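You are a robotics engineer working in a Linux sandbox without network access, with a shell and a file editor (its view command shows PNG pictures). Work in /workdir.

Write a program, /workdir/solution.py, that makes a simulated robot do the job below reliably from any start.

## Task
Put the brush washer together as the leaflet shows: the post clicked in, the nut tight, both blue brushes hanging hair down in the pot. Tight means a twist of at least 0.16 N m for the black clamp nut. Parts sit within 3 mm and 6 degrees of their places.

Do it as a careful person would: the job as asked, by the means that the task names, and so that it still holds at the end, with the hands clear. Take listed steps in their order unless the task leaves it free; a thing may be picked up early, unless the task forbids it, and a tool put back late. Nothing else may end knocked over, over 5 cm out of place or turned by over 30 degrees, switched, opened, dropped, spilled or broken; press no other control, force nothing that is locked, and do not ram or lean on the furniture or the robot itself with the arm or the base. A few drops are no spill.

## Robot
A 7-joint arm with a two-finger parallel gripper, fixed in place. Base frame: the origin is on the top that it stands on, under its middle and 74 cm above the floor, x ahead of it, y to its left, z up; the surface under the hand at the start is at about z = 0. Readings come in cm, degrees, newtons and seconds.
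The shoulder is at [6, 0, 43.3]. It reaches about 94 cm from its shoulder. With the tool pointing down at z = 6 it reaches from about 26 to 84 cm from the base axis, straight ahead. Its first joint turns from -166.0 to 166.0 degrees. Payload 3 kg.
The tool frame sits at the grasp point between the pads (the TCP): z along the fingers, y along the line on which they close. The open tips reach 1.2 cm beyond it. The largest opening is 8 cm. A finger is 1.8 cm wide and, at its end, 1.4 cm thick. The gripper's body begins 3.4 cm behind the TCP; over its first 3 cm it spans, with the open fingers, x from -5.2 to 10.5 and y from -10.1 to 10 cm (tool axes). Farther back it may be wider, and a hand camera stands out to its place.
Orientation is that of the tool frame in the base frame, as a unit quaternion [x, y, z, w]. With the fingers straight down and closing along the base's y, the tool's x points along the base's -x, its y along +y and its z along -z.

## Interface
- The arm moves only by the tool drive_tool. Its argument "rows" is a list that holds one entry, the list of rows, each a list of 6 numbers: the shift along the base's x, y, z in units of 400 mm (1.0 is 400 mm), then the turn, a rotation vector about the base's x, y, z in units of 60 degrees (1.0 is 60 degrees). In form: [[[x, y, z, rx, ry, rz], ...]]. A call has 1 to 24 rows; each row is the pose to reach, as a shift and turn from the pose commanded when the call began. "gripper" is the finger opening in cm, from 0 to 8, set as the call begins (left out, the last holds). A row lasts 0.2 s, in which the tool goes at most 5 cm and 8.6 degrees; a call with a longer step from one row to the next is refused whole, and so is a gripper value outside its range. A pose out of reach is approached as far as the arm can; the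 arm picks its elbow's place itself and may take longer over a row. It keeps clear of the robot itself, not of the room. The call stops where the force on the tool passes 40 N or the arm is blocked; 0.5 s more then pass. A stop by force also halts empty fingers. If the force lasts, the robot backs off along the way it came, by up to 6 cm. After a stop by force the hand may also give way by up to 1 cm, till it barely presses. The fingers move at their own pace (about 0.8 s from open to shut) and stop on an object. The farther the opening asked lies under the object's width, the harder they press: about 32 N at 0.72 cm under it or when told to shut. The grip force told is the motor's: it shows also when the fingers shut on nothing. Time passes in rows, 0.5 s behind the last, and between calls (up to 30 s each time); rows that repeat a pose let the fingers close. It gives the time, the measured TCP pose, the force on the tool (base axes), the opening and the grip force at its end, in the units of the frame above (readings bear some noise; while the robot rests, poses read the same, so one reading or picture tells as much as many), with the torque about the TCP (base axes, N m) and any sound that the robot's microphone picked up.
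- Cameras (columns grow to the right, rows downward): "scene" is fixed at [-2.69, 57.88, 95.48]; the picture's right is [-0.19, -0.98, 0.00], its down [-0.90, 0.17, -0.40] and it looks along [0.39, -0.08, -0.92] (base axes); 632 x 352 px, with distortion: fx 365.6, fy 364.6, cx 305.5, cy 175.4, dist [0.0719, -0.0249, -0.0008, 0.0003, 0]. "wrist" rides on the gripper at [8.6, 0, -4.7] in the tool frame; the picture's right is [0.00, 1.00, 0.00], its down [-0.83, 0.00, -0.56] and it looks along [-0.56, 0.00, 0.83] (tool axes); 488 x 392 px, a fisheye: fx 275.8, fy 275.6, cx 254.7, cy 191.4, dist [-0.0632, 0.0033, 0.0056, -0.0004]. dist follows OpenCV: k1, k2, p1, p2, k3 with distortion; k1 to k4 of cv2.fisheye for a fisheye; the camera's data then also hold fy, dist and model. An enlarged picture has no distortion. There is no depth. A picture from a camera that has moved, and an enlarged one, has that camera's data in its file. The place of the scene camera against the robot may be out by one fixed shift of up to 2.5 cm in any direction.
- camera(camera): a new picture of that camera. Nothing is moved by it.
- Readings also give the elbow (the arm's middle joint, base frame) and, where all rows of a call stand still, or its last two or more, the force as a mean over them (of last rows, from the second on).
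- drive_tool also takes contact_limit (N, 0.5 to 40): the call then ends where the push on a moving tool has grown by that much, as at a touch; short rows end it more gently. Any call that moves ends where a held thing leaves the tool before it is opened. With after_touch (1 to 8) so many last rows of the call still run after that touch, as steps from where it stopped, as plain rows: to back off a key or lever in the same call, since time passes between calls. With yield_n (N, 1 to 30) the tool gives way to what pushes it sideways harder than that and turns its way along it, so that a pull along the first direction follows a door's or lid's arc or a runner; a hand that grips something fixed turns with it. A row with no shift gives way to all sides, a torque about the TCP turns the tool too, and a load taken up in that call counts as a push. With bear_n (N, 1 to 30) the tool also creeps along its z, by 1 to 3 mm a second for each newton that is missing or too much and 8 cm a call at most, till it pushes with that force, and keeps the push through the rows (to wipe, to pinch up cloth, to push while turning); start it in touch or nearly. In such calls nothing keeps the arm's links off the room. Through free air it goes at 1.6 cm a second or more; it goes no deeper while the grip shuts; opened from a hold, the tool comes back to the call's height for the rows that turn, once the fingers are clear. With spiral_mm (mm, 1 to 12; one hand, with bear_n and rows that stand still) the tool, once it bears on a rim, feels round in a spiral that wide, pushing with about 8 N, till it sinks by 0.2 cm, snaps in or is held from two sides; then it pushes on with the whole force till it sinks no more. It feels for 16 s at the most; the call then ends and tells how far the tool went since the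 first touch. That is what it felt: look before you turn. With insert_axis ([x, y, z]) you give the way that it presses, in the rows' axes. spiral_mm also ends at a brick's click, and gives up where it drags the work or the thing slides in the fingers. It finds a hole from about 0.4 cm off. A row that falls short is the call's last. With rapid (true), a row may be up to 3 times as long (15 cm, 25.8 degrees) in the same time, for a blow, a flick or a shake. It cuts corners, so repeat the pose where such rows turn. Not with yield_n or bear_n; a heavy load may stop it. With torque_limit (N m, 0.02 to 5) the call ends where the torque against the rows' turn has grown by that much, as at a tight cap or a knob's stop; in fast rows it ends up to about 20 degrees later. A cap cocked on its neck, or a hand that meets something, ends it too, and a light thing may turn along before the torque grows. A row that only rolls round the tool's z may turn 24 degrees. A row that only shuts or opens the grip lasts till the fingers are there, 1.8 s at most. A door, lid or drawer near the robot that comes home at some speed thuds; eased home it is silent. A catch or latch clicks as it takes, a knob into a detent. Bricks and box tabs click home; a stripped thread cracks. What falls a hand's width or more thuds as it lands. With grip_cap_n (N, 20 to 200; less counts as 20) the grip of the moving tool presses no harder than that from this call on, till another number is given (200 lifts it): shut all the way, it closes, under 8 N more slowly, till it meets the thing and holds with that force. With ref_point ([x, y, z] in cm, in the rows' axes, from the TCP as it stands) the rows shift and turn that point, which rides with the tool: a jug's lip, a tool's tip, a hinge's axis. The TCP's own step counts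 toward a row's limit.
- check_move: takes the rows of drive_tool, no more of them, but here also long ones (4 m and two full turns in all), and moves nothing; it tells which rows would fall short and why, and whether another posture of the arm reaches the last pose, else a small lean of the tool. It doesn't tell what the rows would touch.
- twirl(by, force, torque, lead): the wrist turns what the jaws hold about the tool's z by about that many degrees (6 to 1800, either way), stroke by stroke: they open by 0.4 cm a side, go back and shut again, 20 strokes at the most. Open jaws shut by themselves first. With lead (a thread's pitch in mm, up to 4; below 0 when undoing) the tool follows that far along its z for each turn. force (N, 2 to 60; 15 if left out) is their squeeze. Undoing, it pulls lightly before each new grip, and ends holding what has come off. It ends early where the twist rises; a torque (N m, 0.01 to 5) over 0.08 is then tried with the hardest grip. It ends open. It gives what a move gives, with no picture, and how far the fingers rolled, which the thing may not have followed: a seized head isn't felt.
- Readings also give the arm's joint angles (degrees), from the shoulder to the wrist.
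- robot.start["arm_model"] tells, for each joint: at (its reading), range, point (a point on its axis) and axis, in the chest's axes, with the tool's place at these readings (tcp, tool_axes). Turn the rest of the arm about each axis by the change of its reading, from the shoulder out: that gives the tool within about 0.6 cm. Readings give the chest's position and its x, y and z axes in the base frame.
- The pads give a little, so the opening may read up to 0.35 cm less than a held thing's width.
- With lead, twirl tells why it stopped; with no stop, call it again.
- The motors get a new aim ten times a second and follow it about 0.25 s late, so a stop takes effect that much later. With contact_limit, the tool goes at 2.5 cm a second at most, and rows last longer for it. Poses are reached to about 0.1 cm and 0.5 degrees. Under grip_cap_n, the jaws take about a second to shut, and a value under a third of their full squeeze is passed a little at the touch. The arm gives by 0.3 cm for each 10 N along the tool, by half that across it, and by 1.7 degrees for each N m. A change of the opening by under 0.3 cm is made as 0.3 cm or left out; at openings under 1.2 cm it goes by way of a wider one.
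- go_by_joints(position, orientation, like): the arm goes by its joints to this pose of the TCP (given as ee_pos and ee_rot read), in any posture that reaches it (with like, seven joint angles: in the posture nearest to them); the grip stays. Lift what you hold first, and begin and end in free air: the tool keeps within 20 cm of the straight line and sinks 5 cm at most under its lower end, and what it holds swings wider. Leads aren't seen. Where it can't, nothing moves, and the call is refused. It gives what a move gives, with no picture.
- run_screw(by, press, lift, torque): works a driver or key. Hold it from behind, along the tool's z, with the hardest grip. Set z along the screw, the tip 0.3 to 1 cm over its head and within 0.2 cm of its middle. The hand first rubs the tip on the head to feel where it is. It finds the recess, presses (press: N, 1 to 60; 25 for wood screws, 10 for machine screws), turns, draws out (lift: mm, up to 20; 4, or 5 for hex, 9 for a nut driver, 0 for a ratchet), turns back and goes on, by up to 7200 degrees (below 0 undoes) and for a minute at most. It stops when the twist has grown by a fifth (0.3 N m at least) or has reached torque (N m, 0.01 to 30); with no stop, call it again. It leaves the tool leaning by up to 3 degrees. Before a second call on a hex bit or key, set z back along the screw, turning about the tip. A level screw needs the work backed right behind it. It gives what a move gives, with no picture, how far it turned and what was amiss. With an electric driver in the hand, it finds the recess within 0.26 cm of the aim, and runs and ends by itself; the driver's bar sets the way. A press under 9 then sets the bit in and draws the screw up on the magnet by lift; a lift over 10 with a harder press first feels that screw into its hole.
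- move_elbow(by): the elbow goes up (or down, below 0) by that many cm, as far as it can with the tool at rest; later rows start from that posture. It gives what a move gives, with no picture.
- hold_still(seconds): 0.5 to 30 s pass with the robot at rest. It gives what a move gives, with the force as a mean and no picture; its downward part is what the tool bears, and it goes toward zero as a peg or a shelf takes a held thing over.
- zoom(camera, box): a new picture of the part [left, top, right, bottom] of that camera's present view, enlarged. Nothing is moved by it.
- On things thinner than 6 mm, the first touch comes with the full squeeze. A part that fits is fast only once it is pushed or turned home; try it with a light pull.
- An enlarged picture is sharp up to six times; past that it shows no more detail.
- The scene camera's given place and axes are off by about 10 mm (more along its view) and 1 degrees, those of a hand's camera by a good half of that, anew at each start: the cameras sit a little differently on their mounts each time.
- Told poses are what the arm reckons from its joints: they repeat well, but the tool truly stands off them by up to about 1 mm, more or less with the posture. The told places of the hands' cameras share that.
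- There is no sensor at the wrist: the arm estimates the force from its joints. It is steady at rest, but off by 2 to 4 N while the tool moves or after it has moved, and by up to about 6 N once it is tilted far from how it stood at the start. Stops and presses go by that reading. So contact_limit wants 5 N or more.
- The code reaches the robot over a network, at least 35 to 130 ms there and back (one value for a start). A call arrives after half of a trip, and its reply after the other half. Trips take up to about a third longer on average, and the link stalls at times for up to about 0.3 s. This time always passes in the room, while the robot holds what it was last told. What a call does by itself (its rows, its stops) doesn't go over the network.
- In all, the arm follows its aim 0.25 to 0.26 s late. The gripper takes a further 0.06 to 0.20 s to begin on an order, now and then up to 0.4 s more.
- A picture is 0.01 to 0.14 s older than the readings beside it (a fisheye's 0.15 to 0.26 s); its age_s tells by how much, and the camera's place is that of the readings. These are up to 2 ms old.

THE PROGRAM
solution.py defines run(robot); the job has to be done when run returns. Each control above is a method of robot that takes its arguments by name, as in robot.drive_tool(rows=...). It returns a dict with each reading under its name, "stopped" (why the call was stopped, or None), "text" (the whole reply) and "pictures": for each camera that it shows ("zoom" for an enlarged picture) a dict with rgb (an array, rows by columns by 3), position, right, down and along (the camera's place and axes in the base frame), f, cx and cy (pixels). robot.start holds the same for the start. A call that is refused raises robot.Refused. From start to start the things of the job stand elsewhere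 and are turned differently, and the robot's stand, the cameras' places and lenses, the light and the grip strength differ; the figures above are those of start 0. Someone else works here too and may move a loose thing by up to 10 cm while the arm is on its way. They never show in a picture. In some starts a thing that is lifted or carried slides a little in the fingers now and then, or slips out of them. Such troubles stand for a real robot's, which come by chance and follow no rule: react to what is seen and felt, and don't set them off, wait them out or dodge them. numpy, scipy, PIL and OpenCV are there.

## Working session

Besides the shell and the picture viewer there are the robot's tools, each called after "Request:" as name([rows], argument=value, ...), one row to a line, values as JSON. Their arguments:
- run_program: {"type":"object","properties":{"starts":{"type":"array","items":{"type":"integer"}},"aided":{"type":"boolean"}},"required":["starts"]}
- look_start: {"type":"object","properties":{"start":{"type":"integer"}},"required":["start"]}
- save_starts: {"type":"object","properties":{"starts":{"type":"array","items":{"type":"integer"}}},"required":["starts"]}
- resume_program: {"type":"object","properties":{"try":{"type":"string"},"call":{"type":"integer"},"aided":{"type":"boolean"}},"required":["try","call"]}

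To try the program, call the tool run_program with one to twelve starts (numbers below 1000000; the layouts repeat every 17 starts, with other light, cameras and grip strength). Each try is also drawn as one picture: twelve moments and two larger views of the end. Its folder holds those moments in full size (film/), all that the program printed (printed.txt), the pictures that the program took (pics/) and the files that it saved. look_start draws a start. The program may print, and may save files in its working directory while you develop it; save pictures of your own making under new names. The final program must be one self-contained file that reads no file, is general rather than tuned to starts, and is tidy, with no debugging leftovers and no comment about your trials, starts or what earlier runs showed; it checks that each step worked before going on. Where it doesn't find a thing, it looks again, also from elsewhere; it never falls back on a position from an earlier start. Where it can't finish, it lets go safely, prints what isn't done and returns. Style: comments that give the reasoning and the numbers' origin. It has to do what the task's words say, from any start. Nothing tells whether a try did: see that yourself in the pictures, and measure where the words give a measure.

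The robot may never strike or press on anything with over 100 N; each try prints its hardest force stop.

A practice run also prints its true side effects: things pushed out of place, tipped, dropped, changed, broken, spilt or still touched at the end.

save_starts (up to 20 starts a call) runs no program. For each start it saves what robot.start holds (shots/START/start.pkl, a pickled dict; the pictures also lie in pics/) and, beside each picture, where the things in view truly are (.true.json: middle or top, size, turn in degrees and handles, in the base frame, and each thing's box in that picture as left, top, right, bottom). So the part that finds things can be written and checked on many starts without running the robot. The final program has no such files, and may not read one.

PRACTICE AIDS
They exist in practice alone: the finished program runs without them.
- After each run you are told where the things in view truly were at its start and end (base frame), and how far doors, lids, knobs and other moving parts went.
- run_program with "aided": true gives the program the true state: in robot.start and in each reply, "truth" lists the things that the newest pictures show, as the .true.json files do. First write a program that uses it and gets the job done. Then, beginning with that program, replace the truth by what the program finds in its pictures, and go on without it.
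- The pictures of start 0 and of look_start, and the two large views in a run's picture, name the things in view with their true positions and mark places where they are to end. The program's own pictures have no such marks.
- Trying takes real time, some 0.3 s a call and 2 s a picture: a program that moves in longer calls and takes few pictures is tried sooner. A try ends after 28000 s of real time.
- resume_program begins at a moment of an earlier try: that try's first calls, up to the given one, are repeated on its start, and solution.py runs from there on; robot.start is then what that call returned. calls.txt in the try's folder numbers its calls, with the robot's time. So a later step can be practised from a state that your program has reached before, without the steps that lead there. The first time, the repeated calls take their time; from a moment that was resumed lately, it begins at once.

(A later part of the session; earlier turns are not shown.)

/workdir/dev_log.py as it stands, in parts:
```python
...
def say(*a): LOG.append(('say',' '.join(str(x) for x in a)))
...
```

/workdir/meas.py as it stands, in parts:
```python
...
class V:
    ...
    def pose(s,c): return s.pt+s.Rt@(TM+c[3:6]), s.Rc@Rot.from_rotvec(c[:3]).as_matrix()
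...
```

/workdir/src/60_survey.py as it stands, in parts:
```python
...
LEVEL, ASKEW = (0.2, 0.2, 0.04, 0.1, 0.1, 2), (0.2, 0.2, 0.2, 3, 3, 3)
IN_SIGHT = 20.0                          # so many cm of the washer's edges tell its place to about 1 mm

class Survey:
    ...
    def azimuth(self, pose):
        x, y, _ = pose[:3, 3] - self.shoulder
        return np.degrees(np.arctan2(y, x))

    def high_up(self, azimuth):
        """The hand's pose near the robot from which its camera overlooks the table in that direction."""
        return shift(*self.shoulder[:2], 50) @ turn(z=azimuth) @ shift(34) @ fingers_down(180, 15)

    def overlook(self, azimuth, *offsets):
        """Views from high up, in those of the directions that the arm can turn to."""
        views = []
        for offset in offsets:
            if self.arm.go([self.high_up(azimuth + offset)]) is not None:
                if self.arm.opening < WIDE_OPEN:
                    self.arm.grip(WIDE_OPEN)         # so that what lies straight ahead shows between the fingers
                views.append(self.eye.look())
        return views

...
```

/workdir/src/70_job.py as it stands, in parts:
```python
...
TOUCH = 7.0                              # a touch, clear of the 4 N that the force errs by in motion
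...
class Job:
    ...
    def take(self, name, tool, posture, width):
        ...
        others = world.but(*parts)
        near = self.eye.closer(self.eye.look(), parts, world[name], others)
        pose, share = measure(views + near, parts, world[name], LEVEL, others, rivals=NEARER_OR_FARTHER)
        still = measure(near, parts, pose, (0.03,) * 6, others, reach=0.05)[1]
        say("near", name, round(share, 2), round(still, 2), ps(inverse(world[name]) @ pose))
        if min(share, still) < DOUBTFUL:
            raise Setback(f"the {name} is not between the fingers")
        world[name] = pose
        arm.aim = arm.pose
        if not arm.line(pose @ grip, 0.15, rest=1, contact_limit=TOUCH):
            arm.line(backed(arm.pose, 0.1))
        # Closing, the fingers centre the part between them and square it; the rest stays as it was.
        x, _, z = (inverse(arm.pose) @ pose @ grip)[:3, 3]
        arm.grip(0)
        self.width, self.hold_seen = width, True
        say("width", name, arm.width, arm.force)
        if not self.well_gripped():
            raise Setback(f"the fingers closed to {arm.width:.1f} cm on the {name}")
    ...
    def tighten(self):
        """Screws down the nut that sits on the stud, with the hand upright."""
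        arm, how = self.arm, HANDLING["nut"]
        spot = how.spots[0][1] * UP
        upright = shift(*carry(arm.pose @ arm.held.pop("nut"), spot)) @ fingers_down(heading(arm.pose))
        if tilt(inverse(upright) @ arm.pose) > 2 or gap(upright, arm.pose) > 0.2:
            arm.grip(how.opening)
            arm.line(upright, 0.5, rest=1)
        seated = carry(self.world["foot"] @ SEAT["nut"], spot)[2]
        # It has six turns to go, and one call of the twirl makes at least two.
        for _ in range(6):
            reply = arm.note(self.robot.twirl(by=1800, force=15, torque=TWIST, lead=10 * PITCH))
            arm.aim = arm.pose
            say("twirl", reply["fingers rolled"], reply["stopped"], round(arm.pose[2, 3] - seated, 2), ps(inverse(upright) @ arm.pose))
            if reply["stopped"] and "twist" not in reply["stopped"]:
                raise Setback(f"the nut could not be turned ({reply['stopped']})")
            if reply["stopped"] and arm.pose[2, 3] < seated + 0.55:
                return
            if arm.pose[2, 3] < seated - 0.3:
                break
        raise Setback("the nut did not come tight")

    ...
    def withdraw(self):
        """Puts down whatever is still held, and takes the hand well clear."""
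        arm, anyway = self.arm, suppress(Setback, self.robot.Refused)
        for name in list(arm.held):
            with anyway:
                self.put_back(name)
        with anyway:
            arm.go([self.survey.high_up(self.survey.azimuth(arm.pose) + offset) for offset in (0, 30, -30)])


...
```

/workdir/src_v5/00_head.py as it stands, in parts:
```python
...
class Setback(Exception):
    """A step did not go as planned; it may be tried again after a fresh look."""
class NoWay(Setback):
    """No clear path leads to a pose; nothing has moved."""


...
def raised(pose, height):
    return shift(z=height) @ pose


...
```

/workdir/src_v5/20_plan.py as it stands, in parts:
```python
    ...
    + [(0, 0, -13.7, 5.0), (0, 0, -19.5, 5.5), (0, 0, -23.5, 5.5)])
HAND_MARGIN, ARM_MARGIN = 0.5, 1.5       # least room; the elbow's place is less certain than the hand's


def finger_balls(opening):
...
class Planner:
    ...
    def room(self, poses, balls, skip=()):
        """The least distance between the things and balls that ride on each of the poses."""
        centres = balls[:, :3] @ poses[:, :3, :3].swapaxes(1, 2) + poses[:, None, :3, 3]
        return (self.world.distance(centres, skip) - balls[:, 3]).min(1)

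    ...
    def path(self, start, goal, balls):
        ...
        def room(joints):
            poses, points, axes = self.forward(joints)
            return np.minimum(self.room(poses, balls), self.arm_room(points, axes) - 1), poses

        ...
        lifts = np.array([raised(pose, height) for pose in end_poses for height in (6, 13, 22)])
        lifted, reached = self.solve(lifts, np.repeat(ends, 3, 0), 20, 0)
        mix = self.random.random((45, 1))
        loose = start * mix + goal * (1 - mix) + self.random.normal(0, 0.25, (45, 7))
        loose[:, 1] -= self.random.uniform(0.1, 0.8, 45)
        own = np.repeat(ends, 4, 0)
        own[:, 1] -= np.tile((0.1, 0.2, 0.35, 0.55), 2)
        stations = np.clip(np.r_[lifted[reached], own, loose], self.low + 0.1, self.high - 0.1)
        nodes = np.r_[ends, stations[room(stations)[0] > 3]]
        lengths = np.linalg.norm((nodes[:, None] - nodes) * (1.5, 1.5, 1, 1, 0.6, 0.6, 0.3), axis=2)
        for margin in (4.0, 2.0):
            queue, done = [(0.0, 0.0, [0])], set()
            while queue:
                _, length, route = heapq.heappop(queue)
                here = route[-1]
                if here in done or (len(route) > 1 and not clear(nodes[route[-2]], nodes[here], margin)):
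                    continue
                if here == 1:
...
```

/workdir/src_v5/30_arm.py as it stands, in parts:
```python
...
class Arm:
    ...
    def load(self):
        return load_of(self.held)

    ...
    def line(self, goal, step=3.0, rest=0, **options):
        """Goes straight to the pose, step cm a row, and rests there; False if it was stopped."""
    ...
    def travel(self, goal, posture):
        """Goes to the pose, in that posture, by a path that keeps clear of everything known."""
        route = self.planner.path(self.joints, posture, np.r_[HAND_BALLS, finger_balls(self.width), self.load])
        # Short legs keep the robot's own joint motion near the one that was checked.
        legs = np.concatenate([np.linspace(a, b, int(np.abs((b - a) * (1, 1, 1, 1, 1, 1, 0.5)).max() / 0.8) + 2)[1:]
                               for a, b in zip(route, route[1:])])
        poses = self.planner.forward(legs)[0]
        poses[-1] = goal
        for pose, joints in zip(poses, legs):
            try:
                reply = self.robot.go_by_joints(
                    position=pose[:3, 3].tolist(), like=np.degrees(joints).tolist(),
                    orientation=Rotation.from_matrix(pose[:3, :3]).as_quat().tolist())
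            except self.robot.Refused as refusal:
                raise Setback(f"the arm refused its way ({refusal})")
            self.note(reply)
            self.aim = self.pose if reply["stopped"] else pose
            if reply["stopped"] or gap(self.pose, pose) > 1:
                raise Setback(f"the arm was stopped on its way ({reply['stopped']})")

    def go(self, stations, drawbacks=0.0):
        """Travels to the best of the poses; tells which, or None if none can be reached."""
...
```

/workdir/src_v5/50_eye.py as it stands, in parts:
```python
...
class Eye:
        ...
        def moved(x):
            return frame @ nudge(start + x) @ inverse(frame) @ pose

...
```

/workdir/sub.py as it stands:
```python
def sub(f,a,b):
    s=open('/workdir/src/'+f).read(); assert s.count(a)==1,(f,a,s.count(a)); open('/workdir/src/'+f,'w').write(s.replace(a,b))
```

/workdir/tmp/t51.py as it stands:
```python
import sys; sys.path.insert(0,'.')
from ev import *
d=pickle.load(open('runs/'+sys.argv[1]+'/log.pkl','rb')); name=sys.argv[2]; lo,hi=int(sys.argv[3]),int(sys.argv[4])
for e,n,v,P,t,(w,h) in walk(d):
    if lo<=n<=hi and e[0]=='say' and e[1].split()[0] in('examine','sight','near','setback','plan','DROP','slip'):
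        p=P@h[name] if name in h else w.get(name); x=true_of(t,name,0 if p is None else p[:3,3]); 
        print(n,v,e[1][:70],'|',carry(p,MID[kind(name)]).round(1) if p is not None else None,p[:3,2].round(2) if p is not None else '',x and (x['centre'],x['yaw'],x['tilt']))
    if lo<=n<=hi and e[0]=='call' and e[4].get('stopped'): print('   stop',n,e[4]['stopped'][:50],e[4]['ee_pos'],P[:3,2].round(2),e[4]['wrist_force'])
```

Request:
run_program(starts=[200,201,202,203,204,205,206,207], aided=true)

```text
start 200: the program ran to its end; ended at 787 s after 496 calls; force stops 0; side effects: none; picture: runs/026_start200/film.png
truly, at the start (base frame, cm): brush washer foot middle [13.7, 49.8, 0.9], turned 94.0 degrees; steel rinsing pot middle [15.8, 31.7, 3.0], turned -89.0 degrees; rinsing sieve middle [-0.6, 39.9, 3.5], turned 155.0 degrees; red brush hanger middle [1.5, 74.7, 0.5], turned -85.0 degrees; blue wash brush middle [34.6, 36.3, 1.6], turned 36.0 degrees; blue wash brush middle [38.5, 39.1, 1.6], turned 36.0 degrees; square washer post middle [6.4, 64.3, 7.3], turned -84.0 degrees; black clamp nut middle [25.3, 67.2, 0.7], turned -55.0 degrees; small peg block middle [6.4, 64.3, 1.0], turned -84.0 degrees
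truly, at the end (base frame, cm): brush washer foot middle [13.7, 49.8, 0.9], turned 95.0 degrees; steel rinsing pot middle [13.5, 52.2, 4.0], turned -86.0 degrees; rinsing sieve middle [13.5, 52.1, 4.9], turned 128.0 degrees; red brush hanger middle [13.9, 48.3, 12.3], turned 94.0 degrees; blue wash brush middle [15.5, 52.3, 12.8], turned 169.0 degrees; blue wash brush middle [11.5, 52.2, 12.8], turned 4.0 degrees; square washer post middle [14.2, 44.3, 7.1], turned -86.0 degrees; black clamp nut middle [14.2, 44.3, 13.5], turned -63.0 degrees
Setback: the arm refused its way (it found no way there; nothing moved).
Setback: the arm refused its way (it found no way there; nothing moved).
Setback: the arm refused its way (it found no way there; nothing moved).
The brush washer is put together.

start 201: the program ran to its end; ended at 726 s after 449 calls; force stops 0; side effects: none; picture: runs/026_start201/film.png
truly, at the start (base frame, cm): brush washer foot middle [46.8, -25.2, 0.9], turned -159.0 degrees; steel rinsing pot middle [28.2, -10.7, 3.0], turned -41.0 degrees; rinsing sieve middle [24.8, -24.6, 3.5], turned 159.0 degrees; red brush hanger middle [74.6, -21.8, 0.5], turned -155.0 degrees; blue wash brush middle [20.4, -34.6, 1.6], turned -75.0 degrees; blue wash brush middle [21.7, -39.2, 1.6], turned -75.0 degrees; square washer post middle [50.0, -9.2, 7.3], turned 161.0 degrees; black clamp nut middle [61.1, -35.7, 0.7], turned -71.0 degrees; small peg block middle [50.0, -9.2, 1.0], turned 161.0 degrees
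truly, at the end (base frame, cm): brush washer foot middle [46.8, -25.2, 0.9], turned -159.0 degrees; steel rinsing pot middle [44.6, -26.1, 4.0], turned 102.0 degrees; rinsing sieve middle [44.5, -26.1, 4.9], turned -179.0 degrees; red brush hanger middle [48.2, -24.7, 12.3], turned -160.0 degrees; blue wash brush middle [43.9, -24.2, 12.8], turned -69.0 degrees; blue wash brush middle [45.3, -27.8, 12.8], turned 20.0 degrees; square washer post middle [52.0, -23.3, 7.1], turned 111.0 degrees; black clamp nut middle [52.0, -23.3, 13.5], turned -59.0 degrees
The brush washer is put together.

start 202: the program ran to its end; ended at 893 s after 523 calls; force stops 0; side effects: none; picture: runs/026_start202/film.png
truly, at the start (base frame, cm): brush washer foot middle [48.8, 16.3, 0.9], turned 100.0 degrees; steel rinsing pot middle [51.5, -2.2, 3.0], turned 23.0 degrees; rinsing sieve middle [78.3, 6.2, 3.5], turned -18.0 degrees; red brush hanger middle [19.8, 8.4, 0.5], turned -1.0 degrees; blue wash brush middle [73.9, 22.9, 1.6], turned 90.0 degrees; blue wash brush middle [73.9, 27.7, 1.6], turned 90.0 degrees; square washer post middle [35.9, 12.6, 7.3], turned 17.0 degrees; black clamp nut middle [61.3, 26.3, 0.7], turned -79.0 degrees; small peg block middle [35.9, 12.6, 1.0], turned 17.0 degrees
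truly, at the end (base frame, cm): brush washer foot middle [48.8, 16.3, 0.9], turned 100.0 degrees; steel rinsing pot middle [48.3, 18.8, 4.0], turned 62.0 degrees; rinsing sieve middle [48.4, 18.7, 4.9], turned -8.0 degrees; red brush hanger middle [49.1, 14.9, 12.3], turned 99.0 degrees; blue wash brush middle [50.5, 19.0, 12.8], turned -114.0 degrees; blue wash brush middle [46.5, 18.6, 12.8], turned -15.0 degrees; square washer post middle [49.8, 10.9, 7.1], turned 10.0 degrees; black clamp nut middle [49.8, 10.9, 13.5], turned -126.0 degrees
Setback: the nut did not come tight.
The brush washer is put together.

start 203: the program ran to its end; ended at 1050 s after 640 calls; force stops 1, the hardest at 40 N; side effects: none; picture: runs/026_start203/film.png
truly, at the start (base frame, cm): brush washer foot middle [55.5, 22.2, 0.9], turned 97.0 degrees; steel rinsing pot middle [54.1, 41.5, 3.0], turned 26.0 degrees; rinsing sieve middle [87.6, 23.1, 3.5], turned 155.0 degrees; red brush hanger middle [30.4, 37.8, 0.5], turned -37.0 degrees; blue wash brush middle [70.9, 35.1, 1.6], turned 90.0 degrees; blue wash brush middle [70.9, 39.9, 1.6], turned 90.0 degrees; square washer post middle [39.3, 19.9, 7.3], turned -35.0 degrees; black clamp nut middle [30.1, 13.9, 0.7], turned -50.0 degrees; leaflet middle [22.7, 57.2, 13.3], turned 1.0 degrees; small peg block middle [39.3, 19.9, 1.0], turned -35.0 degrees
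truly, at the end (base frame, cm): brush washer foot middle [55.5, 22.2, 0.9], turned 97.0 degrees; steel rinsing pot middle [55.3, 24.7, 4.0], turned 2.0 degrees; rinsing sieve middle [55.2, 24.6, 4.9], turned 176.0 degrees; red brush hanger middle [55.7, 20.7, 12.3], turned 96.0 degrees; blue wash brush middle [57.3, 24.8, 12.8], turned -76.0 degrees; blue wash brush middle [53.4, 24.5, 12.8], turned -34.0 degrees; square washer post middle [56.2, 16.7, 7.1], turned 7.0 degrees; black clamp nut middle [56.2, 16.7, 13.5], turned 176.0 degrees
Setback: the sieve slipped out of the fingers.
Setback: the hanger is not between the fingers.
Setback: the hanger slipped out of the fingers.
The brush washer is put together.

start 204: the program ran to its end; ended at 700 s after 429 calls; force stops 0; side effects: none; picture: runs/026_start204/film.png
truly, at the start (base frame, cm): brush washer foot middle [25.0, 48.1, 0.9], turned 15.0 degrees; steel rinsing pot middle [23.1, 23.1, 3.0], turned -81.0 degrees; rinsing sieve middle [52.4, 37.2, 3.5], turned -28.0 degrees; red brush hanger middle [29.5, 77.6, 0.5], turned -120.0 degrees; blue wash brush middle [39.2, 23.1, 1.6], turned 7.0 degrees; blue wash brush middle [44.0, 23.7, 1.6], turned 7.0 degrees; square washer post middle [25.1, 62.0, 7.3], turned -62.0 degrees; black clamp nut middle [39.4, 71.6, 0.7], turned -122.0 degrees; double brush rest middle [41.7, 22.8, 0.8], turned -83.0 degrees
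truly, at the end (base frame, cm): brush washer foot middle [25.0, 48.1, 0.9], turned 15.0 degrees; steel rinsing pot middle [27.4, 48.8, 4.0], turned -6.0 degrees; rinsing sieve middle [27.4, 48.9, 4.9], turned -14.0 degrees; red brush hanger middle [23.6, 47.7, 12.3], turned 14.0 degrees; blue wash brush middle [26.9, 50.7, 12.8], turned 164.0 degrees; blue wash brush middle [27.9, 46.9, 12.8], turned 104.0 degrees; square washer post middle [19.7, 46.7, 7.1], turned -75.0 degrees; black clamp nut middle [19.7, 46.7, 13.5], turned 109.0 degrees
The brush washer is put together.

start 205: the program ran to its end; ended at 868 s after 530 calls; force stops 0; side effects: none; picture: runs/026_start205/film.png
truly, at the start (base frame, cm): brush washer foot middle [19.8, 51.2, 0.9], turned -47.0 degrees; steel rinsing pot middle [21.5, 33.5, 3.0], turned -10.0 degrees; rinsing sieve middle [26.9, 22.1, 3.5], turned -123.0 degrees; red brush hanger middle [14.8, 79.9, 0.5], turned -98.0 degrees; blue wash brush middle [36.8, 27.8, 1.6], turned 0.0 degrees; blue wash brush middle [41.6, 27.9, 1.6], turned 0.0 degrees; square washer post middle [23.2, 68.0, 7.3], turned -117.0 degrees; black clamp nut middle [31.9, 69.7, 0.7], turned 61.0 degrees
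truly, at the end (base frame, cm): brush washer foot middle [19.8, 51.2, 0.9], turned -47.0 degrees; steel rinsing pot middle [21.6, 49.5, 4.0], turned 4.0 degrees; rinsing sieve middle [21.6, 49.4, 4.9], turned -109.0 degrees; red brush hanger middle [18.8, 52.2, 12.3], turned -48.0 degrees; blue wash brush middle [22.8, 50.6, 12.8], turned 132.0 degrees; blue wash brush middle [19.9, 48.0, 12.8], turned 132.0 degrees; square washer post middle [16.1, 55.2, 7.1], turned -137.0 degrees; black clamp nut middle [16.1, 55.2, 13.5], turned 60.0 degrees
Setback: the arm refused its way (it found no way there; nothing moved).
Setback: the arm refused its way (it found no way there; nothing moved).
The brush washer is put together.

start 206: the program ran to its end; ended at 704 s after 435 calls; force stops 0; side effects: none; picture: runs/026_start206/film.png
truly, at the start (base frame, cm): brush washer foot middle [19.4, 47.7, 0.9], turned 38.0 degrees; steel rinsing pot middle [38.8, 45.2, 3.0], turned 27.0 degrees; rinsing sieve middle [44.6, 73.1, 3.5], turned 58.0 degrees; red brush hanger middle [-11.5, 36.5, 0.5], turned 20.0 degrees; blue wash brush middle [18.7, 65.6, 1.6], turned 115.0 degrees; blue wash brush middle [16.7, 70.0, 1.6], turned 115.0 degrees; square washer post middle [10.3, 36.0, 7.3], turned 16.0 degrees; black clamp nut middle [12.2, 54.1, 0.7], turned -77.0 degrees; small peg block middle [10.3, 36.0, 1.0], turned 16.0 degrees
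truly, at the end (base frame, cm): brush washer foot middle [19.4, 47.7, 0.9], turned 38.0 degrees; steel rinsing pot middle [21.4, 49.3, 4.0], turned 35.0 degrees; rinsing sieve middle [21.3, 49.2, 4.9], turned -175.0 degrees; red brush hanger middle [18.3, 46.8, 12.3], turned 37.0 degrees; blue wash brush middle [20.2, 50.7, 12.8], turned -158.0 degrees; blue wash brush middle [22.5, 47.6, 12.8], turned 127.0 degrees; square washer post middle [15.1, 44.3, 7.1], turned 38.0 degrees; black clamp nut middle [15.1, 44.3, 13.5], turned -119.0 degrees
The brush washer is put together.

start 207: the program ran to its end; ended at 714 s after 468 calls; force stops 0; side effects: none; picture: runs/026_start207/film.png
truly, at the start (base frame, cm): brush washer foot middle [49.6, 30.4, 0.9], turned -78.0 degrees; steel rinsing pot middle [37.9, 20.6, 3.0], turned -143.0 degrees; rinsing sieve middle [64.7, 9.4, 3.5], turned 25.0 degrees; red brush hanger middle [77.7, 44.1, 0.5], turned -125.0 degrees; blue wash brush middle [44.8, 7.5, 1.6], turned -78.0 degrees; blue wash brush middle [45.8, 2.8, 1.6], turned -78.0 degrees; square washer post middle [59.7, 40.6, 7.3], turned -147.0 degrees; black clamp nut middle [67.6, 20.5, 0.7], turned -107.0 degrees; small peg block middle [59.7, 40.6, 1.0], turned -147.0 degrees; double brush rest middle [44.7, 5.0, 0.8], turned -168.0 degrees
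truly, at the end (base frame, cm): brush washer foot middle [49.6, 30.4, 0.9], turned -78.0 degrees; steel rinsing pot middle [50.2, 28.1, 4.0], turned -161.0 degrees; rinsing sieve middle [50.1, 28.0, 4.9], turned 39.0 degrees; red brush hanger middle [49.2, 31.9, 12.3], turned -79.0 degrees; blue wash brush middle [51.9, 28.4, 12.8], turned 101.0 degrees; blue wash brush middle [48.1, 27.7, 12.8], turned 101.0 degrees; square washer post middle [48.4, 35.8, 7.1], turned -168.0 degrees; black clamp nut middle [48.4, 35.8, 13.5], turned -118.0 degrees
The brush washer is put together.
```

```bash
cd /workdir; python score.py '026*'; python ev.py '026*202' == setback twirl examine lower miss | sed -n '/== nut/,/== brush 1/p' | cut -c1-190; python ev.py '026*200' == setback | cut -c1-100;  python ev.py '026*205' == setback| cut -c1-100
```

```text
026_200 ok   pot 0.09 sie 0.19 pos 0.04 han 0.10 nut 0.06 y-1 b 0.18 b 0.07 786s cpu 105 | the arm refused its way (it found no way there; noth ; the arm refused its way (it found no way there; noth ; the arm refused its way (it found no way there; noth | hanger
026_201 ok   pot 0.13 sie 0.03 pos 0.10 han 0.06 nut 0.11 y-1 b 0.16 b 0.21 725s cpu 97 |  | 
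026_202 ok   pot 0.08 sie 0.07 pos 0.05 han 0.05 nut 0.07 y-1 b 0.20 b 0.20 893s cpu 150 | the nut did not come tight | hanger brush brush
026_203 ok   pot 0.11 sie 0.08 pos 0.06 han 0.07 nut 0.08 y-1 b 0.18 b 0.20 1049s cpu 180 | the sieve slipped out of the fingers ; the hanger is not between the fingers ; the hanger slipped out of the fingers | hanger hanger brush brush
026_204 ok   pot 0.05 sie 0.15 pos 0.02 han 0.03 nut 0.05 y-1 b 0.02 b 0.09 699s cpu 86 |  | 
026_205 ok   pot 0.16 sie 0.10 pos 0.05 han 0.06 nut 0.07 y-1 b 0.22 b 0.15 867s cpu 149 | the arm refused its way (it found no way there; noth ; the arm refused its way (it found no way there; noth | 
026_206 ok   pot 0.07 sie 0.08 pos 0.03 han 0.04 nut 0.06 y-1 b 0.13 b 0.13 704s cpu 84 |  | hanger brush
026_207 ok   pot 0.17 sie 0.05 pos 0.07 han 0.14 nut 0.08 y-1 b 0.18 b 0.18 714s cpu 81 |  | 
253 v93 == nut 0 
268 v99 miss nut 19.17 -12.68  H(0.04 -0.01 0.04) t0
285 v107 lower True 0.76 [0.05 0.11 -0.76 -0.27 -0.19 -0.01] [-0.9 -1.6  2.2]  F(0.00 0.16 0.30)
285 v107 miss nut 0.13 0.76 
286 v107 twirl 1190.0 None 0.76 [0.08 -0.0 -0.0 0.26 0.08 -69.34] 
287 v107 twirl 900.0 None 0.73 [-0.06 0.0 0.03 0.12 0.72 -68.73] 
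288 v107 twirl 101.0 the twist at the wrist rose to the torque asked for 0.71 [-0.02 0.04 0.05 0.56 0.25 167.75] 
289 v107 twirl 2.0 the twist at the wrist rose to the torque asked for 0.7 [-0.01 0.04 0.06 0.57 0.25 171.44] 
290 v107 twirl 1.0 the twist at the wrist rose to the torque asked for 0.68 [-0.01 0.04 0.08 0.57 0.25 172.7] 
291 v107 twirl 1.0 the twist at the wrist rose to the torque asked for 0.66 [-0.02 0.03 0.1 0.41 0.29 175.93] 
291 v107 setback the nut did not come tight 
291 v107 == nut 1 
342 v122 examine nut 0.72 [0.0 -0.01 0.1 -0.01 0.0 -0.01] 
357 v128 miss nut 0.05 0.17 
358 v128 twirl 2.0 the twist at the wrist rose to the torque asked for 0.11 [0.08 0.0 0.06 0.05 0.1 8.61] 
373 v134 examine nut 0.7 [-0.03 -0.0 0.07 0.01 0.0 0.01] 
386 v140 examine hanger 0.82 [-0.04 0.01 0.05 0.02 0.02 -1.28] 
386 v140 == brush 1 0 
# 026_start200 table -0.03
0 v-1 == table 0 
12 v0 setback the arm refused its way (it found no way there; nothing moved) 
12 v0 == table 1 
37 v4 setback the arm refused its way (it found no way there; nothing moved) 
37 v4 == table 2 
51 v8 setback the arm refused its way (it found no way there; nothing moved) 
51 v8 == table 3 
86 v17 == pot 0 
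133 v37 == sieve 0 
182 v57 == post 0 
237 v77 == hanger 0 
295 v102 == nut 0 
359 v128 == brush 1 0 
418 v152 == brush 2 0 
# 026_start205 table -0.05
0 v-1 == table 0 
15 v3 setback the arm refused its way (it found no way there; nothing moved) 
15 v3 == table 1 
37 v8 setback the arm refused its way (it found no way there; nothing moved) 
37 v8 == table 2 
120 v22 == pot 0 
167 v42 == sieve 0 
216 v62 == post 0 
271 v82 == hanger 0 
327 v105 == nut 0 
392 v131 == brush 1 0 
452 v155 == brush 2 0 
```

```bash
cd /workdir && python ev.py '026*' twirl | cut -c1-150; python - <<'E'
import pickle
d=pickle.load(open('runs/026_start202/log.pkl','rb'))
for e in d['log']:
    if e[0]=='call' and 285<=e[1]<=288: print(e[1],e[3],e[4]['text'][:700].replace('\n',' | '),'\n')
E
sed -n 1,40p runs/026_start200/calls.txt | cut -c1-220
```

```text
# 026_start200 table -0.03
329 v116 twirl 1120.0 None 0.45 [0.01 0.03 0.26 0.63 0.39 -139.26] 
330 v116 twirl 970.0 None 0.1 [-0.0 0.12 0.61 0.35 0.36 -68.8] 
331 v116 twirl 64.0 the twist at the wrist rose to the torque asked for 0.09 [0.08 0.09 0.62 0.39 0.63 -164.14] 
# 026_start201 table -0.04
282 v105 twirl 1000.0 None 0.39 [0.03 -0.05 0.32 0.25 -0.33 100.75] 
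283 v105 twirl 900.0 None 0.16 [0.04 0.01 0.55 0.87 -0.12 100.86] 
284 v105 twirl 274.0 the twist at the wrist rose to the torque asked for 0.12 [0.03 -0.0 0.59 0.21 0.71 -33.02] 
# 026_start202 table -0.11
286 v107 twirl 1190.0 None 0.76 [0.08 -0.0 -0.0 0.26 0.08 -69.34] 
287 v107 twirl 900.0 None 0.73 [-0.06 0.0 0.03 0.12 0.72 -68.73] 
288 v107 twirl 101.0 the twist at the wrist rose to the torque asked for 0.71 [-0.02 0.04 0.05 0.56 0.25 167.75] 
289 v107 twirl 2.0 the twist at the wrist rose to the torque asked for 0.7 [-0.01 0.04 0.06 0.57 0.25 171.44] 
290 v107 twirl 1.0 the twist at the wrist rose to the torque asked for 0.68 [-0.01 0.04 0.08 0.57 0.25 172.7] 
291 v107 twirl 1.0 the twist at the wrist rose to the torque asked for 0.66 [-0.02 0.03 0.1 0.41 0.29 175.93] 
358 v128 twirl 2.0 the twist at the wrist rose to the torque asked for 0.11 [0.08 0.0 0.06 0.05 0.1 8.61] 
# 026_start203 table -0.11
439 v162 twirl 1150.0 None 0.54 [0.03 -0.02 0.22 -0.54 -0.48 -109.64] 
440 v162 twirl 900.0 None 0.34 [-0.02 -0.07 0.42 0.78 -0.84 -109.28] 
441 v162 twirl 125.0 the twist at the wrist rose to the torque asked for 0.28 [0.04 -0.0 0.48 -1.12 0.21 152.68] 
# 026_start204 table -0.02
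270 v96 twirl 1060.0 None 0.34 [0.15 0.01 0.33 0.77 1.26 161.12] 
271 v96 twirl 900.0 None 0.1 [0.22 -0.02 0.57 -0.09 0.69 162.04] 
272 v96 twirl 223.0 the twist at the wrist rose to the torque asked for 0.1 [0.17 -0.01 0.57 -0.55 0.42 -25.44] 
# 026_start205 table -0.05
362 v119 twirl 960.0 None 0.51 [-0.0 -0.02 0.21 0.39 -0.2 60.7] 
363 v119 twirl 900.0 None 0.24 [0.09 0.08 0.48 -0.18 0.46 60.85] 
364 v119 twirl 326.0 the twist at the wrist rose to the torque asked for 0.12 [0.0 0.0 0.6 -0.17 0.44 -23.27] 
# 026_start206 table -0.04
280 v107 twirl 1210.0 None 0.4 [-0.02 -0.02 0.35 -0.15 0.91 -49.48] 
281 v107 twirl 920.0 None 0.22 [-0.04 -0.02 0.53 -1.02 0.59 -28.51] 
282 v107 twirl 45.0 the twist at the wrist rose to the torque asked for 0.2 [-0.07 0.03 0.55 1.06 0.51 148.66] 
# 026_start207 table -0.06
303 v108 twirl 1190.0 None 0.41 [-0.01 0.02 0.3 1.02 -0.38 -68.87] 
304 v108 twirl 900.0 None 0.15 [-0.03 -0.03 0.56 0.45 0.41 -68.3] 
305 v108 twirl 64.0 the twist at the wrist rose to the torque asked for 0.1 [-0.02 0.01 0.61 0.59 0.72 -162.79] 
285 {'contact_limit': 7.0} clock: 362.9 | ee_pos: [49.78, 10.94, 14.99] | ee_rot: [0.985, -0.171, -0.002, 0.002] | wrist_force: [-0.9, -1.6, 2.2] | moment: [-0.06, 0.01, 0.29] | width: 2.66 | gripper_force: 33.9 | joint angles: [14.9, 19.1, -0.8, 145.2, 0.4, 16.0, -146.5] | elbow: [23.49, 4.59, 70.5] | joints allow a turn about the tool's z of: [310.0, -110.0] | chest position: [-0.01, 0.02, 43.3] | chest axes: [[1.0, 0.0, 0.0], [0.0, 1.0, 0.0], [0.0, 0.0, 1.0]] | stopped in row 8: the force on the tool changed by as much as was asked; the commanded pose now lies on the row's line, as far along as the tool got 

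286 {'by': 1800, 'force': 15, 'torque': 0.3, 'lead': 1.0} clock: 427.2 | ee_pos: [49.87, 10.91, 15.0] | ee_rot: [0.908, 0.42, 0.001, -0.002] | wrist_force: [2.1, 0.3, 1.2] | mean force: [2.11, 0.46, 1.13] | moment: [-0.06, 0.31, 0.3] | width: 4.14 | gripper_force: 0.1 | joint angles: [50.0, 23.1, -29.9, 143.4, 35.9, 19.7, 118.2] | elbow: [21.3, 11.89, 69.61] | chest position: [-0.01, 0.02, 43.3] | chest axes: [[1.0, 0.0, 0.0], [0.0, 1.0, 0.0], [0.0, 0.0, 1.0]] | fingers rolled: 1190.0 | strokes: 7 

287 {'by': 1800, 'force': 15, 'torque': 0.3, 'lead': 1.0} clock: 488.4 | ee_pos: [49.74, 10.95, 14.97] | ee_rot: [0.91, 0.415, 0.006, 0.0] | wrist_force: [0.8, 1.4, 0.9] | mean force: [1.07, 0.81, 0.73] | moment: [-0.05, 0.14, 0.16] | width: 3.93 | gripper_force: 0.0 | joint angles: [50.0, 23.0, -29.5, 143.8, 36.6, 18.8, 118.4] | elbow: [21.3, 11.89, 69.61] | chest position: [-0.01, 0.02, 43.3] | chest axes: [[1.0, 0.0, 0.0], [0.0, 1.0, 0.0], [0.0, 0.0, 1.0]] | fingers rolled: 900.0 | strokes: 6 

288 {'by': 1800, 'force': 15, 'torque': 0.3, 'lead': 1.0} clock: 513.1 | ee_pos: [49.77, 10.9, 14.95] | ee_rot: [0.065, 0.998, -0.002, 0.003] | wrist_force: [0.7, 1.6, 0.1] | mean force: [0.83, 1.51, 0.16] | moment: [-0.12, 0.08, 0.13] | width: 3.92 | gripper_force: 0.1 | joint angles: [21.7, 19.2, -6.3, 145.6, 6.6, 15.1, 16.7] | elbow: [23.21, 5.91, 70.4] | chest position: [-0.01, 0.02, 43.3] | chest axes: [[1.0, 0.0, 0.0], [0.0, 1.0, 0.0], [0.0, 0.0, 1.0]] | fingers rolled: 101.0 | strokes: 3 | stopped: the twist at the wrist rose to the torque asked for 

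1 1.9 s drive_tool
2 3.5 s go_by_joints
3 4.9 s go_by_joints
4 7.1 s go_by_joints
5 9.7 s go_by_joints
6 11.6 s go_by_joints
7 13.2 s go_by_joints
8 14.9 s go_by_joints
9 16.0 s hold_still
10 16.1 s camera
11 21.9 s go_by_joints
12 34.2 s go_by_joints
13 35.1 s drive_tool
14 37.9 s go_by_joints
15 39.7 s go_by_joints
16 41.5 s go_by_joints
17 43.6 s go_by_joints
18 46.0 s go_by_joints
19 47.3 s go_by_joints
20 49.0 s go_by_joints
21 50.1 s hold_still
22 50.2 s camera
23 51.9 s go_by_joints
24 53.6 s go_by_joints
25 55.0 s go_by_joints
26 57.4 s go_by_joints
27 58.9 s go_by_joints
28 60.0 s hold_still
29 60.0 s camera
30 61.7 s go_by_joints
31 62.7 s hold_still
32 62.8 s camera
33 67.5 s go_by_joints
34 69.0 s go_by_joints
35 70.1 s hold_still
36 70.2 s camera
37 73.9 s go_by_joints
38 74.7 s drive_tool
39 76.5 s go_by_joints
40 77.6 s hold_still
```

```bash
cd /workdir && python - <<'E'
import pickle,numpy as np
for r in('026_start200','026_start205'):
  d=pickle.load(open(f'runs/{r}/log.pkl','rb'))
  for e in d['log']:
    if e[0]=='call' and e[1]<=(55 if r[-1]=='0' else 40) and e[2]=='go_by_joints': print(e[1],np.round(e[3]['position']),np.round(e[3]['like']),np.round(np.array(e[4]['joint angles'])-e[3]['like']) if np.abs(np.array(e[4]['joint angles'])-e[3]['like']).max()>8 else '')
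    if e[0]=='say' and e[1].startswith('setb'): print(e[1])
    if e[0]=='call' and e[1]>56: break
E
grep -n -i refus runs/026_start200/calls.txt | head; python -c "
import pickle;s=pickle.load(open('/workdir/shots/13/start.pkl','rb'));print(s['arm_model']['range'],s['joint angles'])"
```

```text
2 [ 1. 50. 35.] [122.   1. -28. 129.   4.  55. 101.] 
3 [-4. 50. 65.] [127. -22. -22. 114.  -6.  66. 106.] 
4 [ 4. 35. 92.] [131. -45. -17.  99. -16.  76. 111.] 
5 [-3. 14. 98.] [136. -58.  -9.  97.  15.  85.  65.] 
6 [-21.  -0.  86.] [133. -69.  19. 118.  10.  74.  17.] 
7 [-30.  -6.  66.] [131. -79.  48. 139.   5.  62. -30.] [  9.   9.  -2.  -0. -13.   0.  11.]
8 [-26.  12.  50.] [123. -34.  29. 135.  13.  91. -15.] 
11 [-32. -24.  78.] [120. -78.  49. 106.  11.  75.  -1.] [ 10. 103.  80.  -7. -99.  58.  54.]
12 [-12.   3.  90.] [ 88. -85.  20. 112.   4.  82. -20.] [-179.   47.  -32.   -8. -111.   87.   58.]
setback the arm refused its way (it found no way there; nothing moved)
14 [  2. -25.  84.] [-46. -17. -12.  96. -77. 163.  59.] 
15 [  8. -17.  86.] [ -8. -39.  -4. 100. -70. 159.  33.] 
16 [  6. -15.  84.] [ 30. -60.   3. 104. -63. 154.   7.] 
17 [ 8.  1. 77.] [ 70. -72.  17. 118. -33. 132.   0.] 
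18 [-9.  3. 67.] [110. -84.  31. 133.  -3. 110.  -7.] [19. 11. -1. -0. -8.  2. 17.]
19 [-24.  -1.  61.] [126. -70.  36. 135.  17.  93. -20.] 
20 [-28.   5.  50.] [126. -38.  36. 135.  17.  93. -20.] 
23 [-27.   4.  52.] [125. -45.  38. 135.  17.  93. -21.] 
24 [-23.  -0.  72.] [110. -75.  35. 120.  14.  97.   3.] [ 22.  14.  -1.   0. -16.  -2.  19.]
25 [-2.  6. 82.] [ 94. -84.  11. 121.  -1.  97. -12.] [ 33.   8.   4.  -1. -20.   6.  25.]
26 [10. 26. 70.] [ 74. -57.   6. 128.  -0.  93.  -6.] 
27 [26. 27. 50.] [ 53. -29.   0. 135.   0.  89.  -0.] 
30 [10. 34. 50.] [ 83. -29.   0. 135.   0.  89.  -0.] 
33 [26. 27. 50.] [ 52. -30.   1. 135.   0.  89.  -1.] 
34 [37. 14. 50.] [ 23. -29.   0. 135.   0.  89.  -0.] 
37 [19. 18. 64.] [ 44. -59.   4. 135.   5. 101.  -3.] 
setback the arm refused its way (it found no way there; nothing moved)
39 [26. 27. 50.] [ 54. -29.   0. 135.   0.  89.  -0.] 
42 [27. 27. 50.] [ 51. -29.   0. 135.   0.  89.  -0.] 
45 [11. 34. 50.] [ 81. -29.   0. 135.   0.  89.  -0.] 
48 [27. 27. 50.] [ 51. -29.   1. 135.   0.  89.  -0.] 
49 [38. 12. 50.] [ 21. -29.   0. 135.   0.  89.  -0.] 
setback the arm refused its way (it found no way there; nothing moved)
53 [38. 12. 50.] [ 22. -29.  -0. 135.  -0.  89.   0.] 
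2 [ 9. 44. 48.] [ 94. -16.  -8. 127.  -0.  76.  54.] 
3 [21. 30. 50.] [ 63. -29.  -0. 135.  -0.  89.   0.] 
6 [30. 24. 50.] [ 44. -29.   0. 135.   0.  89.  -0.] 
9 [15. 33. 50.] [ 74. -29.   0. 135.   0.  89.  -0.] 
12 [30. 24. 50.] [ 43. -30.   1. 135.   0.  89.  -1.] 
13 [39.  9. 50.] [ 14. -29.   0. 135.   0.  89.  -0.] 
setback the arm refused its way (it found no way there; nothing moved)
17 [39.  8. 50.] [ 14. -29.   0. 135.   0.  89.  -0.] 
20 [24. 29. 50.] [ 58. -29.   1. 135.   0.  89.  -1.] 
21 [-2. 33. 50.] [102. -29.   2. 135.   1.  89.  -1.] 
24 [16. 33. 50.] [ 71. -29.   2. 135.   1.  89.  -1.] 
25 [31. 24. 50.] [ 43. -29.   0. 135.   0.  89.  -0.] 
28 [16. 33. 50.] [ 73. -29.   0. 135.   0.  89.  -0.] 
31 [31. 23. 50.] [ 42. -29.   1. 135.   1.  89.  -1.] 
32 [39.  8. 50.] [ 13. -29.   0. 135.   0.  89.  -0.] 
35 [23. 20. 60.] [ 44. -46.   3. 133.   4. 101.   3.] 
36 [ 5. 17. 66.] [ 75. -63.   5. 131.   7. 113.   5.] 
37 [-2.  2. 69.] [106. -80.   7. 128.  11. 126.   8.] [-244.    4.  -10.   -1.  -24.    2.   98.]
setback the arm refused its way (it found no way there; nothing moved)
39 [-2.  3. 82.] [-139.  -58.   -3.   97.  -15.  140.  102.] 
40 [-2.  2. 91.] [-139.  -39.   -2.   66.  -17.  152.   97.] 
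[[-164.0, 164.0], [-99.0, 99.0], [-164.0, 164.0], [6.0, 174.0], [-164.0, 164.0], [-33.0, 179.0], [-209.0, 119.0]] [51.8, -17.9, 52.8, 149.9, 21.0, 43.0, 87.7]
```

```bash
cd /workdir && cat > tmp/t52.py <<'E'
import pickle,numpy as np,glob,sys
for g in sys.argv[1:]:
 for r in sorted(glob.glob('runs/'+g)):
  try: d=pickle.load(open(f'{r}/log.pkl','rb'))
  except: continue
  st='';out=[];zs=[]
  for e in d['log']:
    if e[0]=='say' and e[1].startswith('=='): st=e[1][3:]
    if e[0]=='call' and e[2]=='go_by_joints':
        dev=np.abs(np.array(e[4]['joint angles'])-e[3]['like']).max(); p=e[3]['position']; zs.append(p[2])
        if dev>15 or p[2]>62 or np.hypot(p[0],p[1])<18 or e[3]['like'][1]<-55: out.append(f"{st}:{e[1]} {np.round(p).astype(int).tolist()} j2={e[3]['like'][1]:.0f} d{dev:.0f}")
  if out: print(r[5:],len(out),'; '.join(out[:4]))
E
python tmp/t52.py '019*' '02*' | cut -c1-260
```

```text
021_start101 3 sieve 1:203 [55, 25, 16] j2=36 d55; sieve 2:252 [55, 25, 16] j2=28 d32; sieve 3:301 [55, 25, 16] j2=28 d29
024_start11 1 sieve 1:225 [43, -24, 26] j2=-1 d18
024_start15 1 sieve 1:223 [68, 14, 19] j2=33 d15
026_start200 18 table 0:3 [-4, 50, 65] j2=-22 d6; table 0:4 [4, 35, 92] j2=-45 d5; table 0:5 [-3, 14, 98] j2=-58 d5; table 0:6 [-21, 0, 86] j2=-69 d0
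026_start203 1 sieve 0:105 [73, 26, 20] j2=46 d20
026_start205 25 table 1:36 [5, 17, 66] j2=-63 d2; table 1:37 [-2, 2, 69] j2=-80 d244; table 2:39 [-2, 3, 82] j2=-58 d1; table 2:40 [-2, 2, 91] j2=-39 d1
```

```bash
cd /workdir && python - <<'E'
from sub import sub
sub('20_plan.py','''        nodes = np.r_[ends, stations[room(stations)[0] > 3]]
''','''        spare, poses = room(stations)
        nodes = np.r_[ends, stations[(spare > 3) & (poses[:, 2, 3] < CEILING)]]
''')
sub('20_plan.py','''HAND_MARGIN, ARM_MARGIN = 0.5, 1.5       # least room; the elbow's place is less certain than the hand's
''','''HAND_MARGIN, ARM_MARGIN = 0.5, 1.5       # least room; the elbow's place is less certain than the hand's
CEILING = 62.0                           # higher up, near the first joint's axis, the arm swings round as it likes
''')
sub('30_arm.py','raise Setback(f"the arm refused its way ({refusal})")','raise NoWay(f"the arm refused its way ({refusal})")')
sub('00_head.py','"""No clear path leads to a pose; nothing has moved."""','"""No clear path leads to a pose."""')
sub('60_survey.py','''        for offset in offsets:
            if self.arm.go([self.high_up(azimuth + offset)]) is not None:
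''','''        for direction in dict.fromkeys(min(azimuth + offset, LEFTMOST) for offset in offsets):
            if self.arm.go([self.high_up(direction)]) is not None:
''')
sub('60_survey.py','''IN_SIGHT = 20.0 ''','''LEFTMOST = 100.0                         # further round, the camera's pole is in the hand's way
IN_SIGHT = 20.0 ''')
sub('70_job.py','''        arm.go([self.survey.high_up(self.survey.azimuth(arm.pose) + offset) for offset in (0, 30, -30)])''','''        arm.go([self.survey.high_up(min(self.survey.azimuth(arm.pose) + offset, LEFTMOST))
                    for offset in (0, 30, -30)])''')
sub('70_job.py','''        # It has six turns to go, and one call of the twirl makes at least two.
        for _ in range(6):
''','''        # It has six turns to go, and one call of the twirl makes at least two.
        rolled = 0
        for _ in range(6):
''')
sub('70_job.py','''            if reply["stopped"] and arm.pose[2, 3] < seated + 0.55:
                return
            if arm.pose[2, 3] < seated - 0.3:
                break
''','''            # A twist that rises sooner than that is believed only if a fresh try gets no further.
            rolled += reply["fingers rolled"]
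            if reply["stopped"] and (rolled > 5 * 360 or reply["fingers rolled"] < 15):
                return
            # Over many strokes the hand lags behind the nut, and would lose its hold on it.
            arm.line(raised(arm.pose, seated + 0.3 - arm.pose[2, 3]), 0.3, contact_limit=TOUCH)
''')
sub('70_job.py','''            arm.aim = arm.pose
            say("twirl"''','''            arm.aim = arm.pose
            say("twirl"''')
E
sh mk.sh; python tmp/t51.py 026_start203 sieve 80 200 | cut -c1-200; python tmp/t51.py 026_start203 hanger 250 400 | cut -c1-200
```

```text
83 28 examine pot 0.69 [0.03, -0.07, -0.02, -0.16, -0.13, -1.93] | [87.2 23.2  3.4] [0. 0. 1.] ([87.6, 23.1, 3.5], 155.0, 0)
83 28 plan sieve [5.6] [[0.0, 0.0, 6.1, -39.51, 147.45, 9.85]] | [87.2 23.2  3.4] [0. 0. 1.] ([87.6, 23.1, 3.5], 155.0, 0)
89 30 sight sieve 0.75 [0.33, -0.13, 0.0, -0.01, -0.08, -0.0] | [87.5 23.1  3.4] [-0.  0.  1.] ([87.6, 23.1, 3.5], 155.0, 0)
94 32 near sieve 0.74 0.73 [0.01, 0.0, -0.0, 0.01, -0.03, 0.01] | [87.5 23.1  3.4] [-0. -0.  1.] ([87.6, 23.1, 3.5], 155.0, 0)
   stop 105 the held thing left the tool; the commanded pose i [77.84, 25.68, 21.75] [ 0.03  0.25 -0.97] [1.3, 1.5, -0.1]
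105 36 setback the sieve slipped out of the fingers | None  ([82.0, 27.7, 3.6], 169.0, 2)
139 47 examine sieve 0.69 [0.31, 0.04, -0.05, -0.02, -0.09, 0.07] | [82.  27.7  3.3] [-0.  0.  1.] ([82.0, 27.7, 3.5], 169.0, 0)
139 47 plan sieve [2.3] [[0.0, 0.0, 6.1, 0.04, 0.0, 0.01]] | [82.  27.7  3.3] [-0.  0.  1.] ([82.0, 27.7, 3.5], 169.0, 0)
144 49 sight sieve 0.75 [0.01, -0.01, 0.07, -0.03, 0.0, -0.05] | [82.  27.7  3.4] [-0.  0.  1.] ([82.0, 27.7, 3.5], 169.0, 0)
149 51 near sieve 0.71 0.72 [-0.01, -0.0, 0.0, -0.02, 0.02, -0.0] | [82.  27.7  3.4] [-0.  0.  1.] ([82.0, 27.7, 3.5], 169.0, 0)
   stop 173 stopped in row 20: the force on the tool changed b [55.21, 24.64, 7.4] [ 0.24  0.03 -0.97] [-0.1, -0.3, 0.9]
189 67 examine sieve 0.79 [-0.02, 0.01, 0.0, 0.01, 0.08, -0.01] | [55.2 24.6  4.8] [0. 0. 1.] ([55.2, 24.6, 4.9], 176.0, 0)
189 67 plan post [4.8] [[0.0, -0.0, 9.25, 0.02, -0.02, 0.0]] | [55.2 24.6  4.8] [0. 0. 1.] ([55.2, 24.6, 4.9], 176.0, 0)
194 69 sight post 0.82 [-0.01, 0.1, -0.0, 0.02, 0.01, -1.64] | [55.2 24.6  4.8] [0. 0. 1.] ([55.2, 24.6, 4.9], 176.0, 0)
199 71 near post 0.82 0.82 [0.01, -0.01, 0.03, 0.02, -0.02, 0.03] | [55.2 24.6  4.8] [0. 0. 1.] ([55.2, 24.6, 4.9], 176.0, 0)
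252 91 near hanger 0.46 0.02 [0.01, -0.0, 0.01, -0.01, -0.03, 0.0] | [30.3 37.8  0.4] [-0.  0.  1.] ([36.8, 31.8, 0.5], -39.0, 0)
252 91 setback the hanger is not between the fingers | [30.3 37.8  0.4] [-0.  0.  1.] ([36.8, 31.8, 0.5], -39.0, 0)
285 102 examine hanger 0.89 [8.86, -0.84, 0.06, -0.0, 0.08, -2.14] | [36.8 31.7  0.5] [ 0. -0.  1.] ([36.8, 31.8, 0.5], -39.0, 0)
298 108 examine hanger 0.88 [-0.06, -0.01, -0.02, 0.03, -0.09, 0.22] | [36.8 31.8  0.5] [-0.  0.  1.] ([36.8, 31.8, 0.5], -39.0, 0)
298 108 plan hanger [1.8] [[7.95, 0.0, 1.4, 0.04, -0.0, 0.02]] | [36.8 31.8  0.5] [-0.  0.  1.] ([36.8, 31.8, 0.5], -39.0, 0)
303 110 sight hanger 0.93 [-0.06, 0.01, -0.03, -0.0, 0.01, -0.09] | [36.8 31.8  0.5] [-0. -0.  1.] ([36.8, 31.8, 0.5], -39.0, 0)
308 112 near hanger 0.93 0.9 [0.0, -0.01, 0.03, -0.04, -0.14, 0.01] | [36.8 31.8  0.5] [-0.  0.  1.] ([36.8, 31.8, 0.5], -39.0, 0)
   stop 314 stopped in row 7: the held thing left the tool; th [39.72, 29.31, 6.33] [ 0.14 -0.11 -0.98] [1.0, 2.1, -2.3]
314 114 setback the hanger slipped out of the fingers | None  ([37.0, 31.8, 0.5], -40.0, 0)
345 125 examine hanger 0.87 [0.05, 0.1, 0.08, 0.01, -0.13, -0.13] | [37.  31.8  0.5] [-0.  0.  1.] ([37.0, 31.8, 0.5], -40.0, 0)
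345 125 plan hanger [1.8] [[7.95, 0.0, 1.39, 0.05, 0.0, -0.04]] | [37.  31.8  0.5] [-0.  0.  1.] ([37.0, 31.8, 0.5], -40.0, 0)
351 127 sight hanger 0.94 [-0.07, -0.01, -0.04, -0.0, 0.02, -0.03] | [36.9 31.9  0.4] [-0.  0.  1.] ([37.0, 31.8, 0.5], -40.0, 0)
356 129 near hanger 0.93 0.91 [0.01, -0.01, 0.04, -0.03, -0.11, 0.04] | [36.9 31.8  0.5] [-0.  0.  1.] ([37.0, 31.8, 0.5], -40.0, 0)
371 135 slip hanger [-0.02, -0.0, 0.01, 0.03, 2.74, -0.06] | [55.8 20.8 17. ] [ 0.   -0.05  1.  ] ([55.9, 20.8, 17.0], 97.0, 3)
384 141 slip hanger [-0.0, 0.0, 0.0, -0.03, -1.09, 0.01] | [55.6 20.7 12.2] [-0.    0.03  1.  ] ([55.7, 20.7, 12.2], 97.0, 2)
```

```bash
cd /workdir && python - <<'E'
import pickle
d=pickle.load(open('runs/026_start203/log.pkl','rb'))
for e in d['log']:
    if e[0]=='call' and e[4].get('stopped') and '40' in e[4]['stopped'] or e[0]=='call' and e[4].get('stopped') and 'changed by' not in e[4]['stopped']: print(e[1],e[2],e[4]['stopped'][:150],e[4]['ee_pos'],e[4].get('heard'))
E
python ev.py '026*' press | cut -c1-140
```

```text
105 go_by_joints the held thing left the tool; the commanded pose is now the measured one [77.84, 25.68, 21.75] thud
314 drive_tool stopped in row 7: the held thing left the tool; the commanded pose is now the measured one [39.72, 29.31, 6.33] None
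441 twirl the twist at the wrist rose to the torque asked for [56.15, 16.7, 14.52] None
498 drive_tool stopped in row 10: the force on the tool passed its limit at 40 N (the readings are from after the stop); the commanded pose is now the measured one [29.2, 34.47, 1.24] None
# 026_start200 table -0.03
221 v71 press snap [-0.79 -6.23 18.11] 1.05  H(-0.07 0.10 0.01) t0
# 026_start201 table -0.04
176 v62 press snap [-5.52  2.66 19.78] 1.2  H(0.04 0.01 0.13) t0
# 026_start202 table -0.11
172 v62 press snap [-3.74 -1.16 19.01] 0.75  H(-0.10 0.02 0.03) t0
# 026_start203 table -0.11
225 v81 press thud                                                                           snap [-4.08 -2.15 14.38] 0.9  H(-0.01 0.06 0.06
# 026_start204 table -0.02
169 v60 press snap [-3.79 -8.24 19.12] 1.05  H(-0.11 -0.03 -0.03) t0
# 026_start205 table -0.05
255 v76 press snap [-4.66 -3.5  20.51] 1.2  H(-0.03 0.06 0.05) t0
# 026_start206 table -0.04
169 v64 press snap [-1.95 -4.42 16.52] 0.75  H(-0.05 0.05 -0.04) t0
# 026_start207 table -0.06
167 v60 press snap [-6.8  -5.23 20.55] 1.2  H(-0.01 0.04 0.06) t0
```

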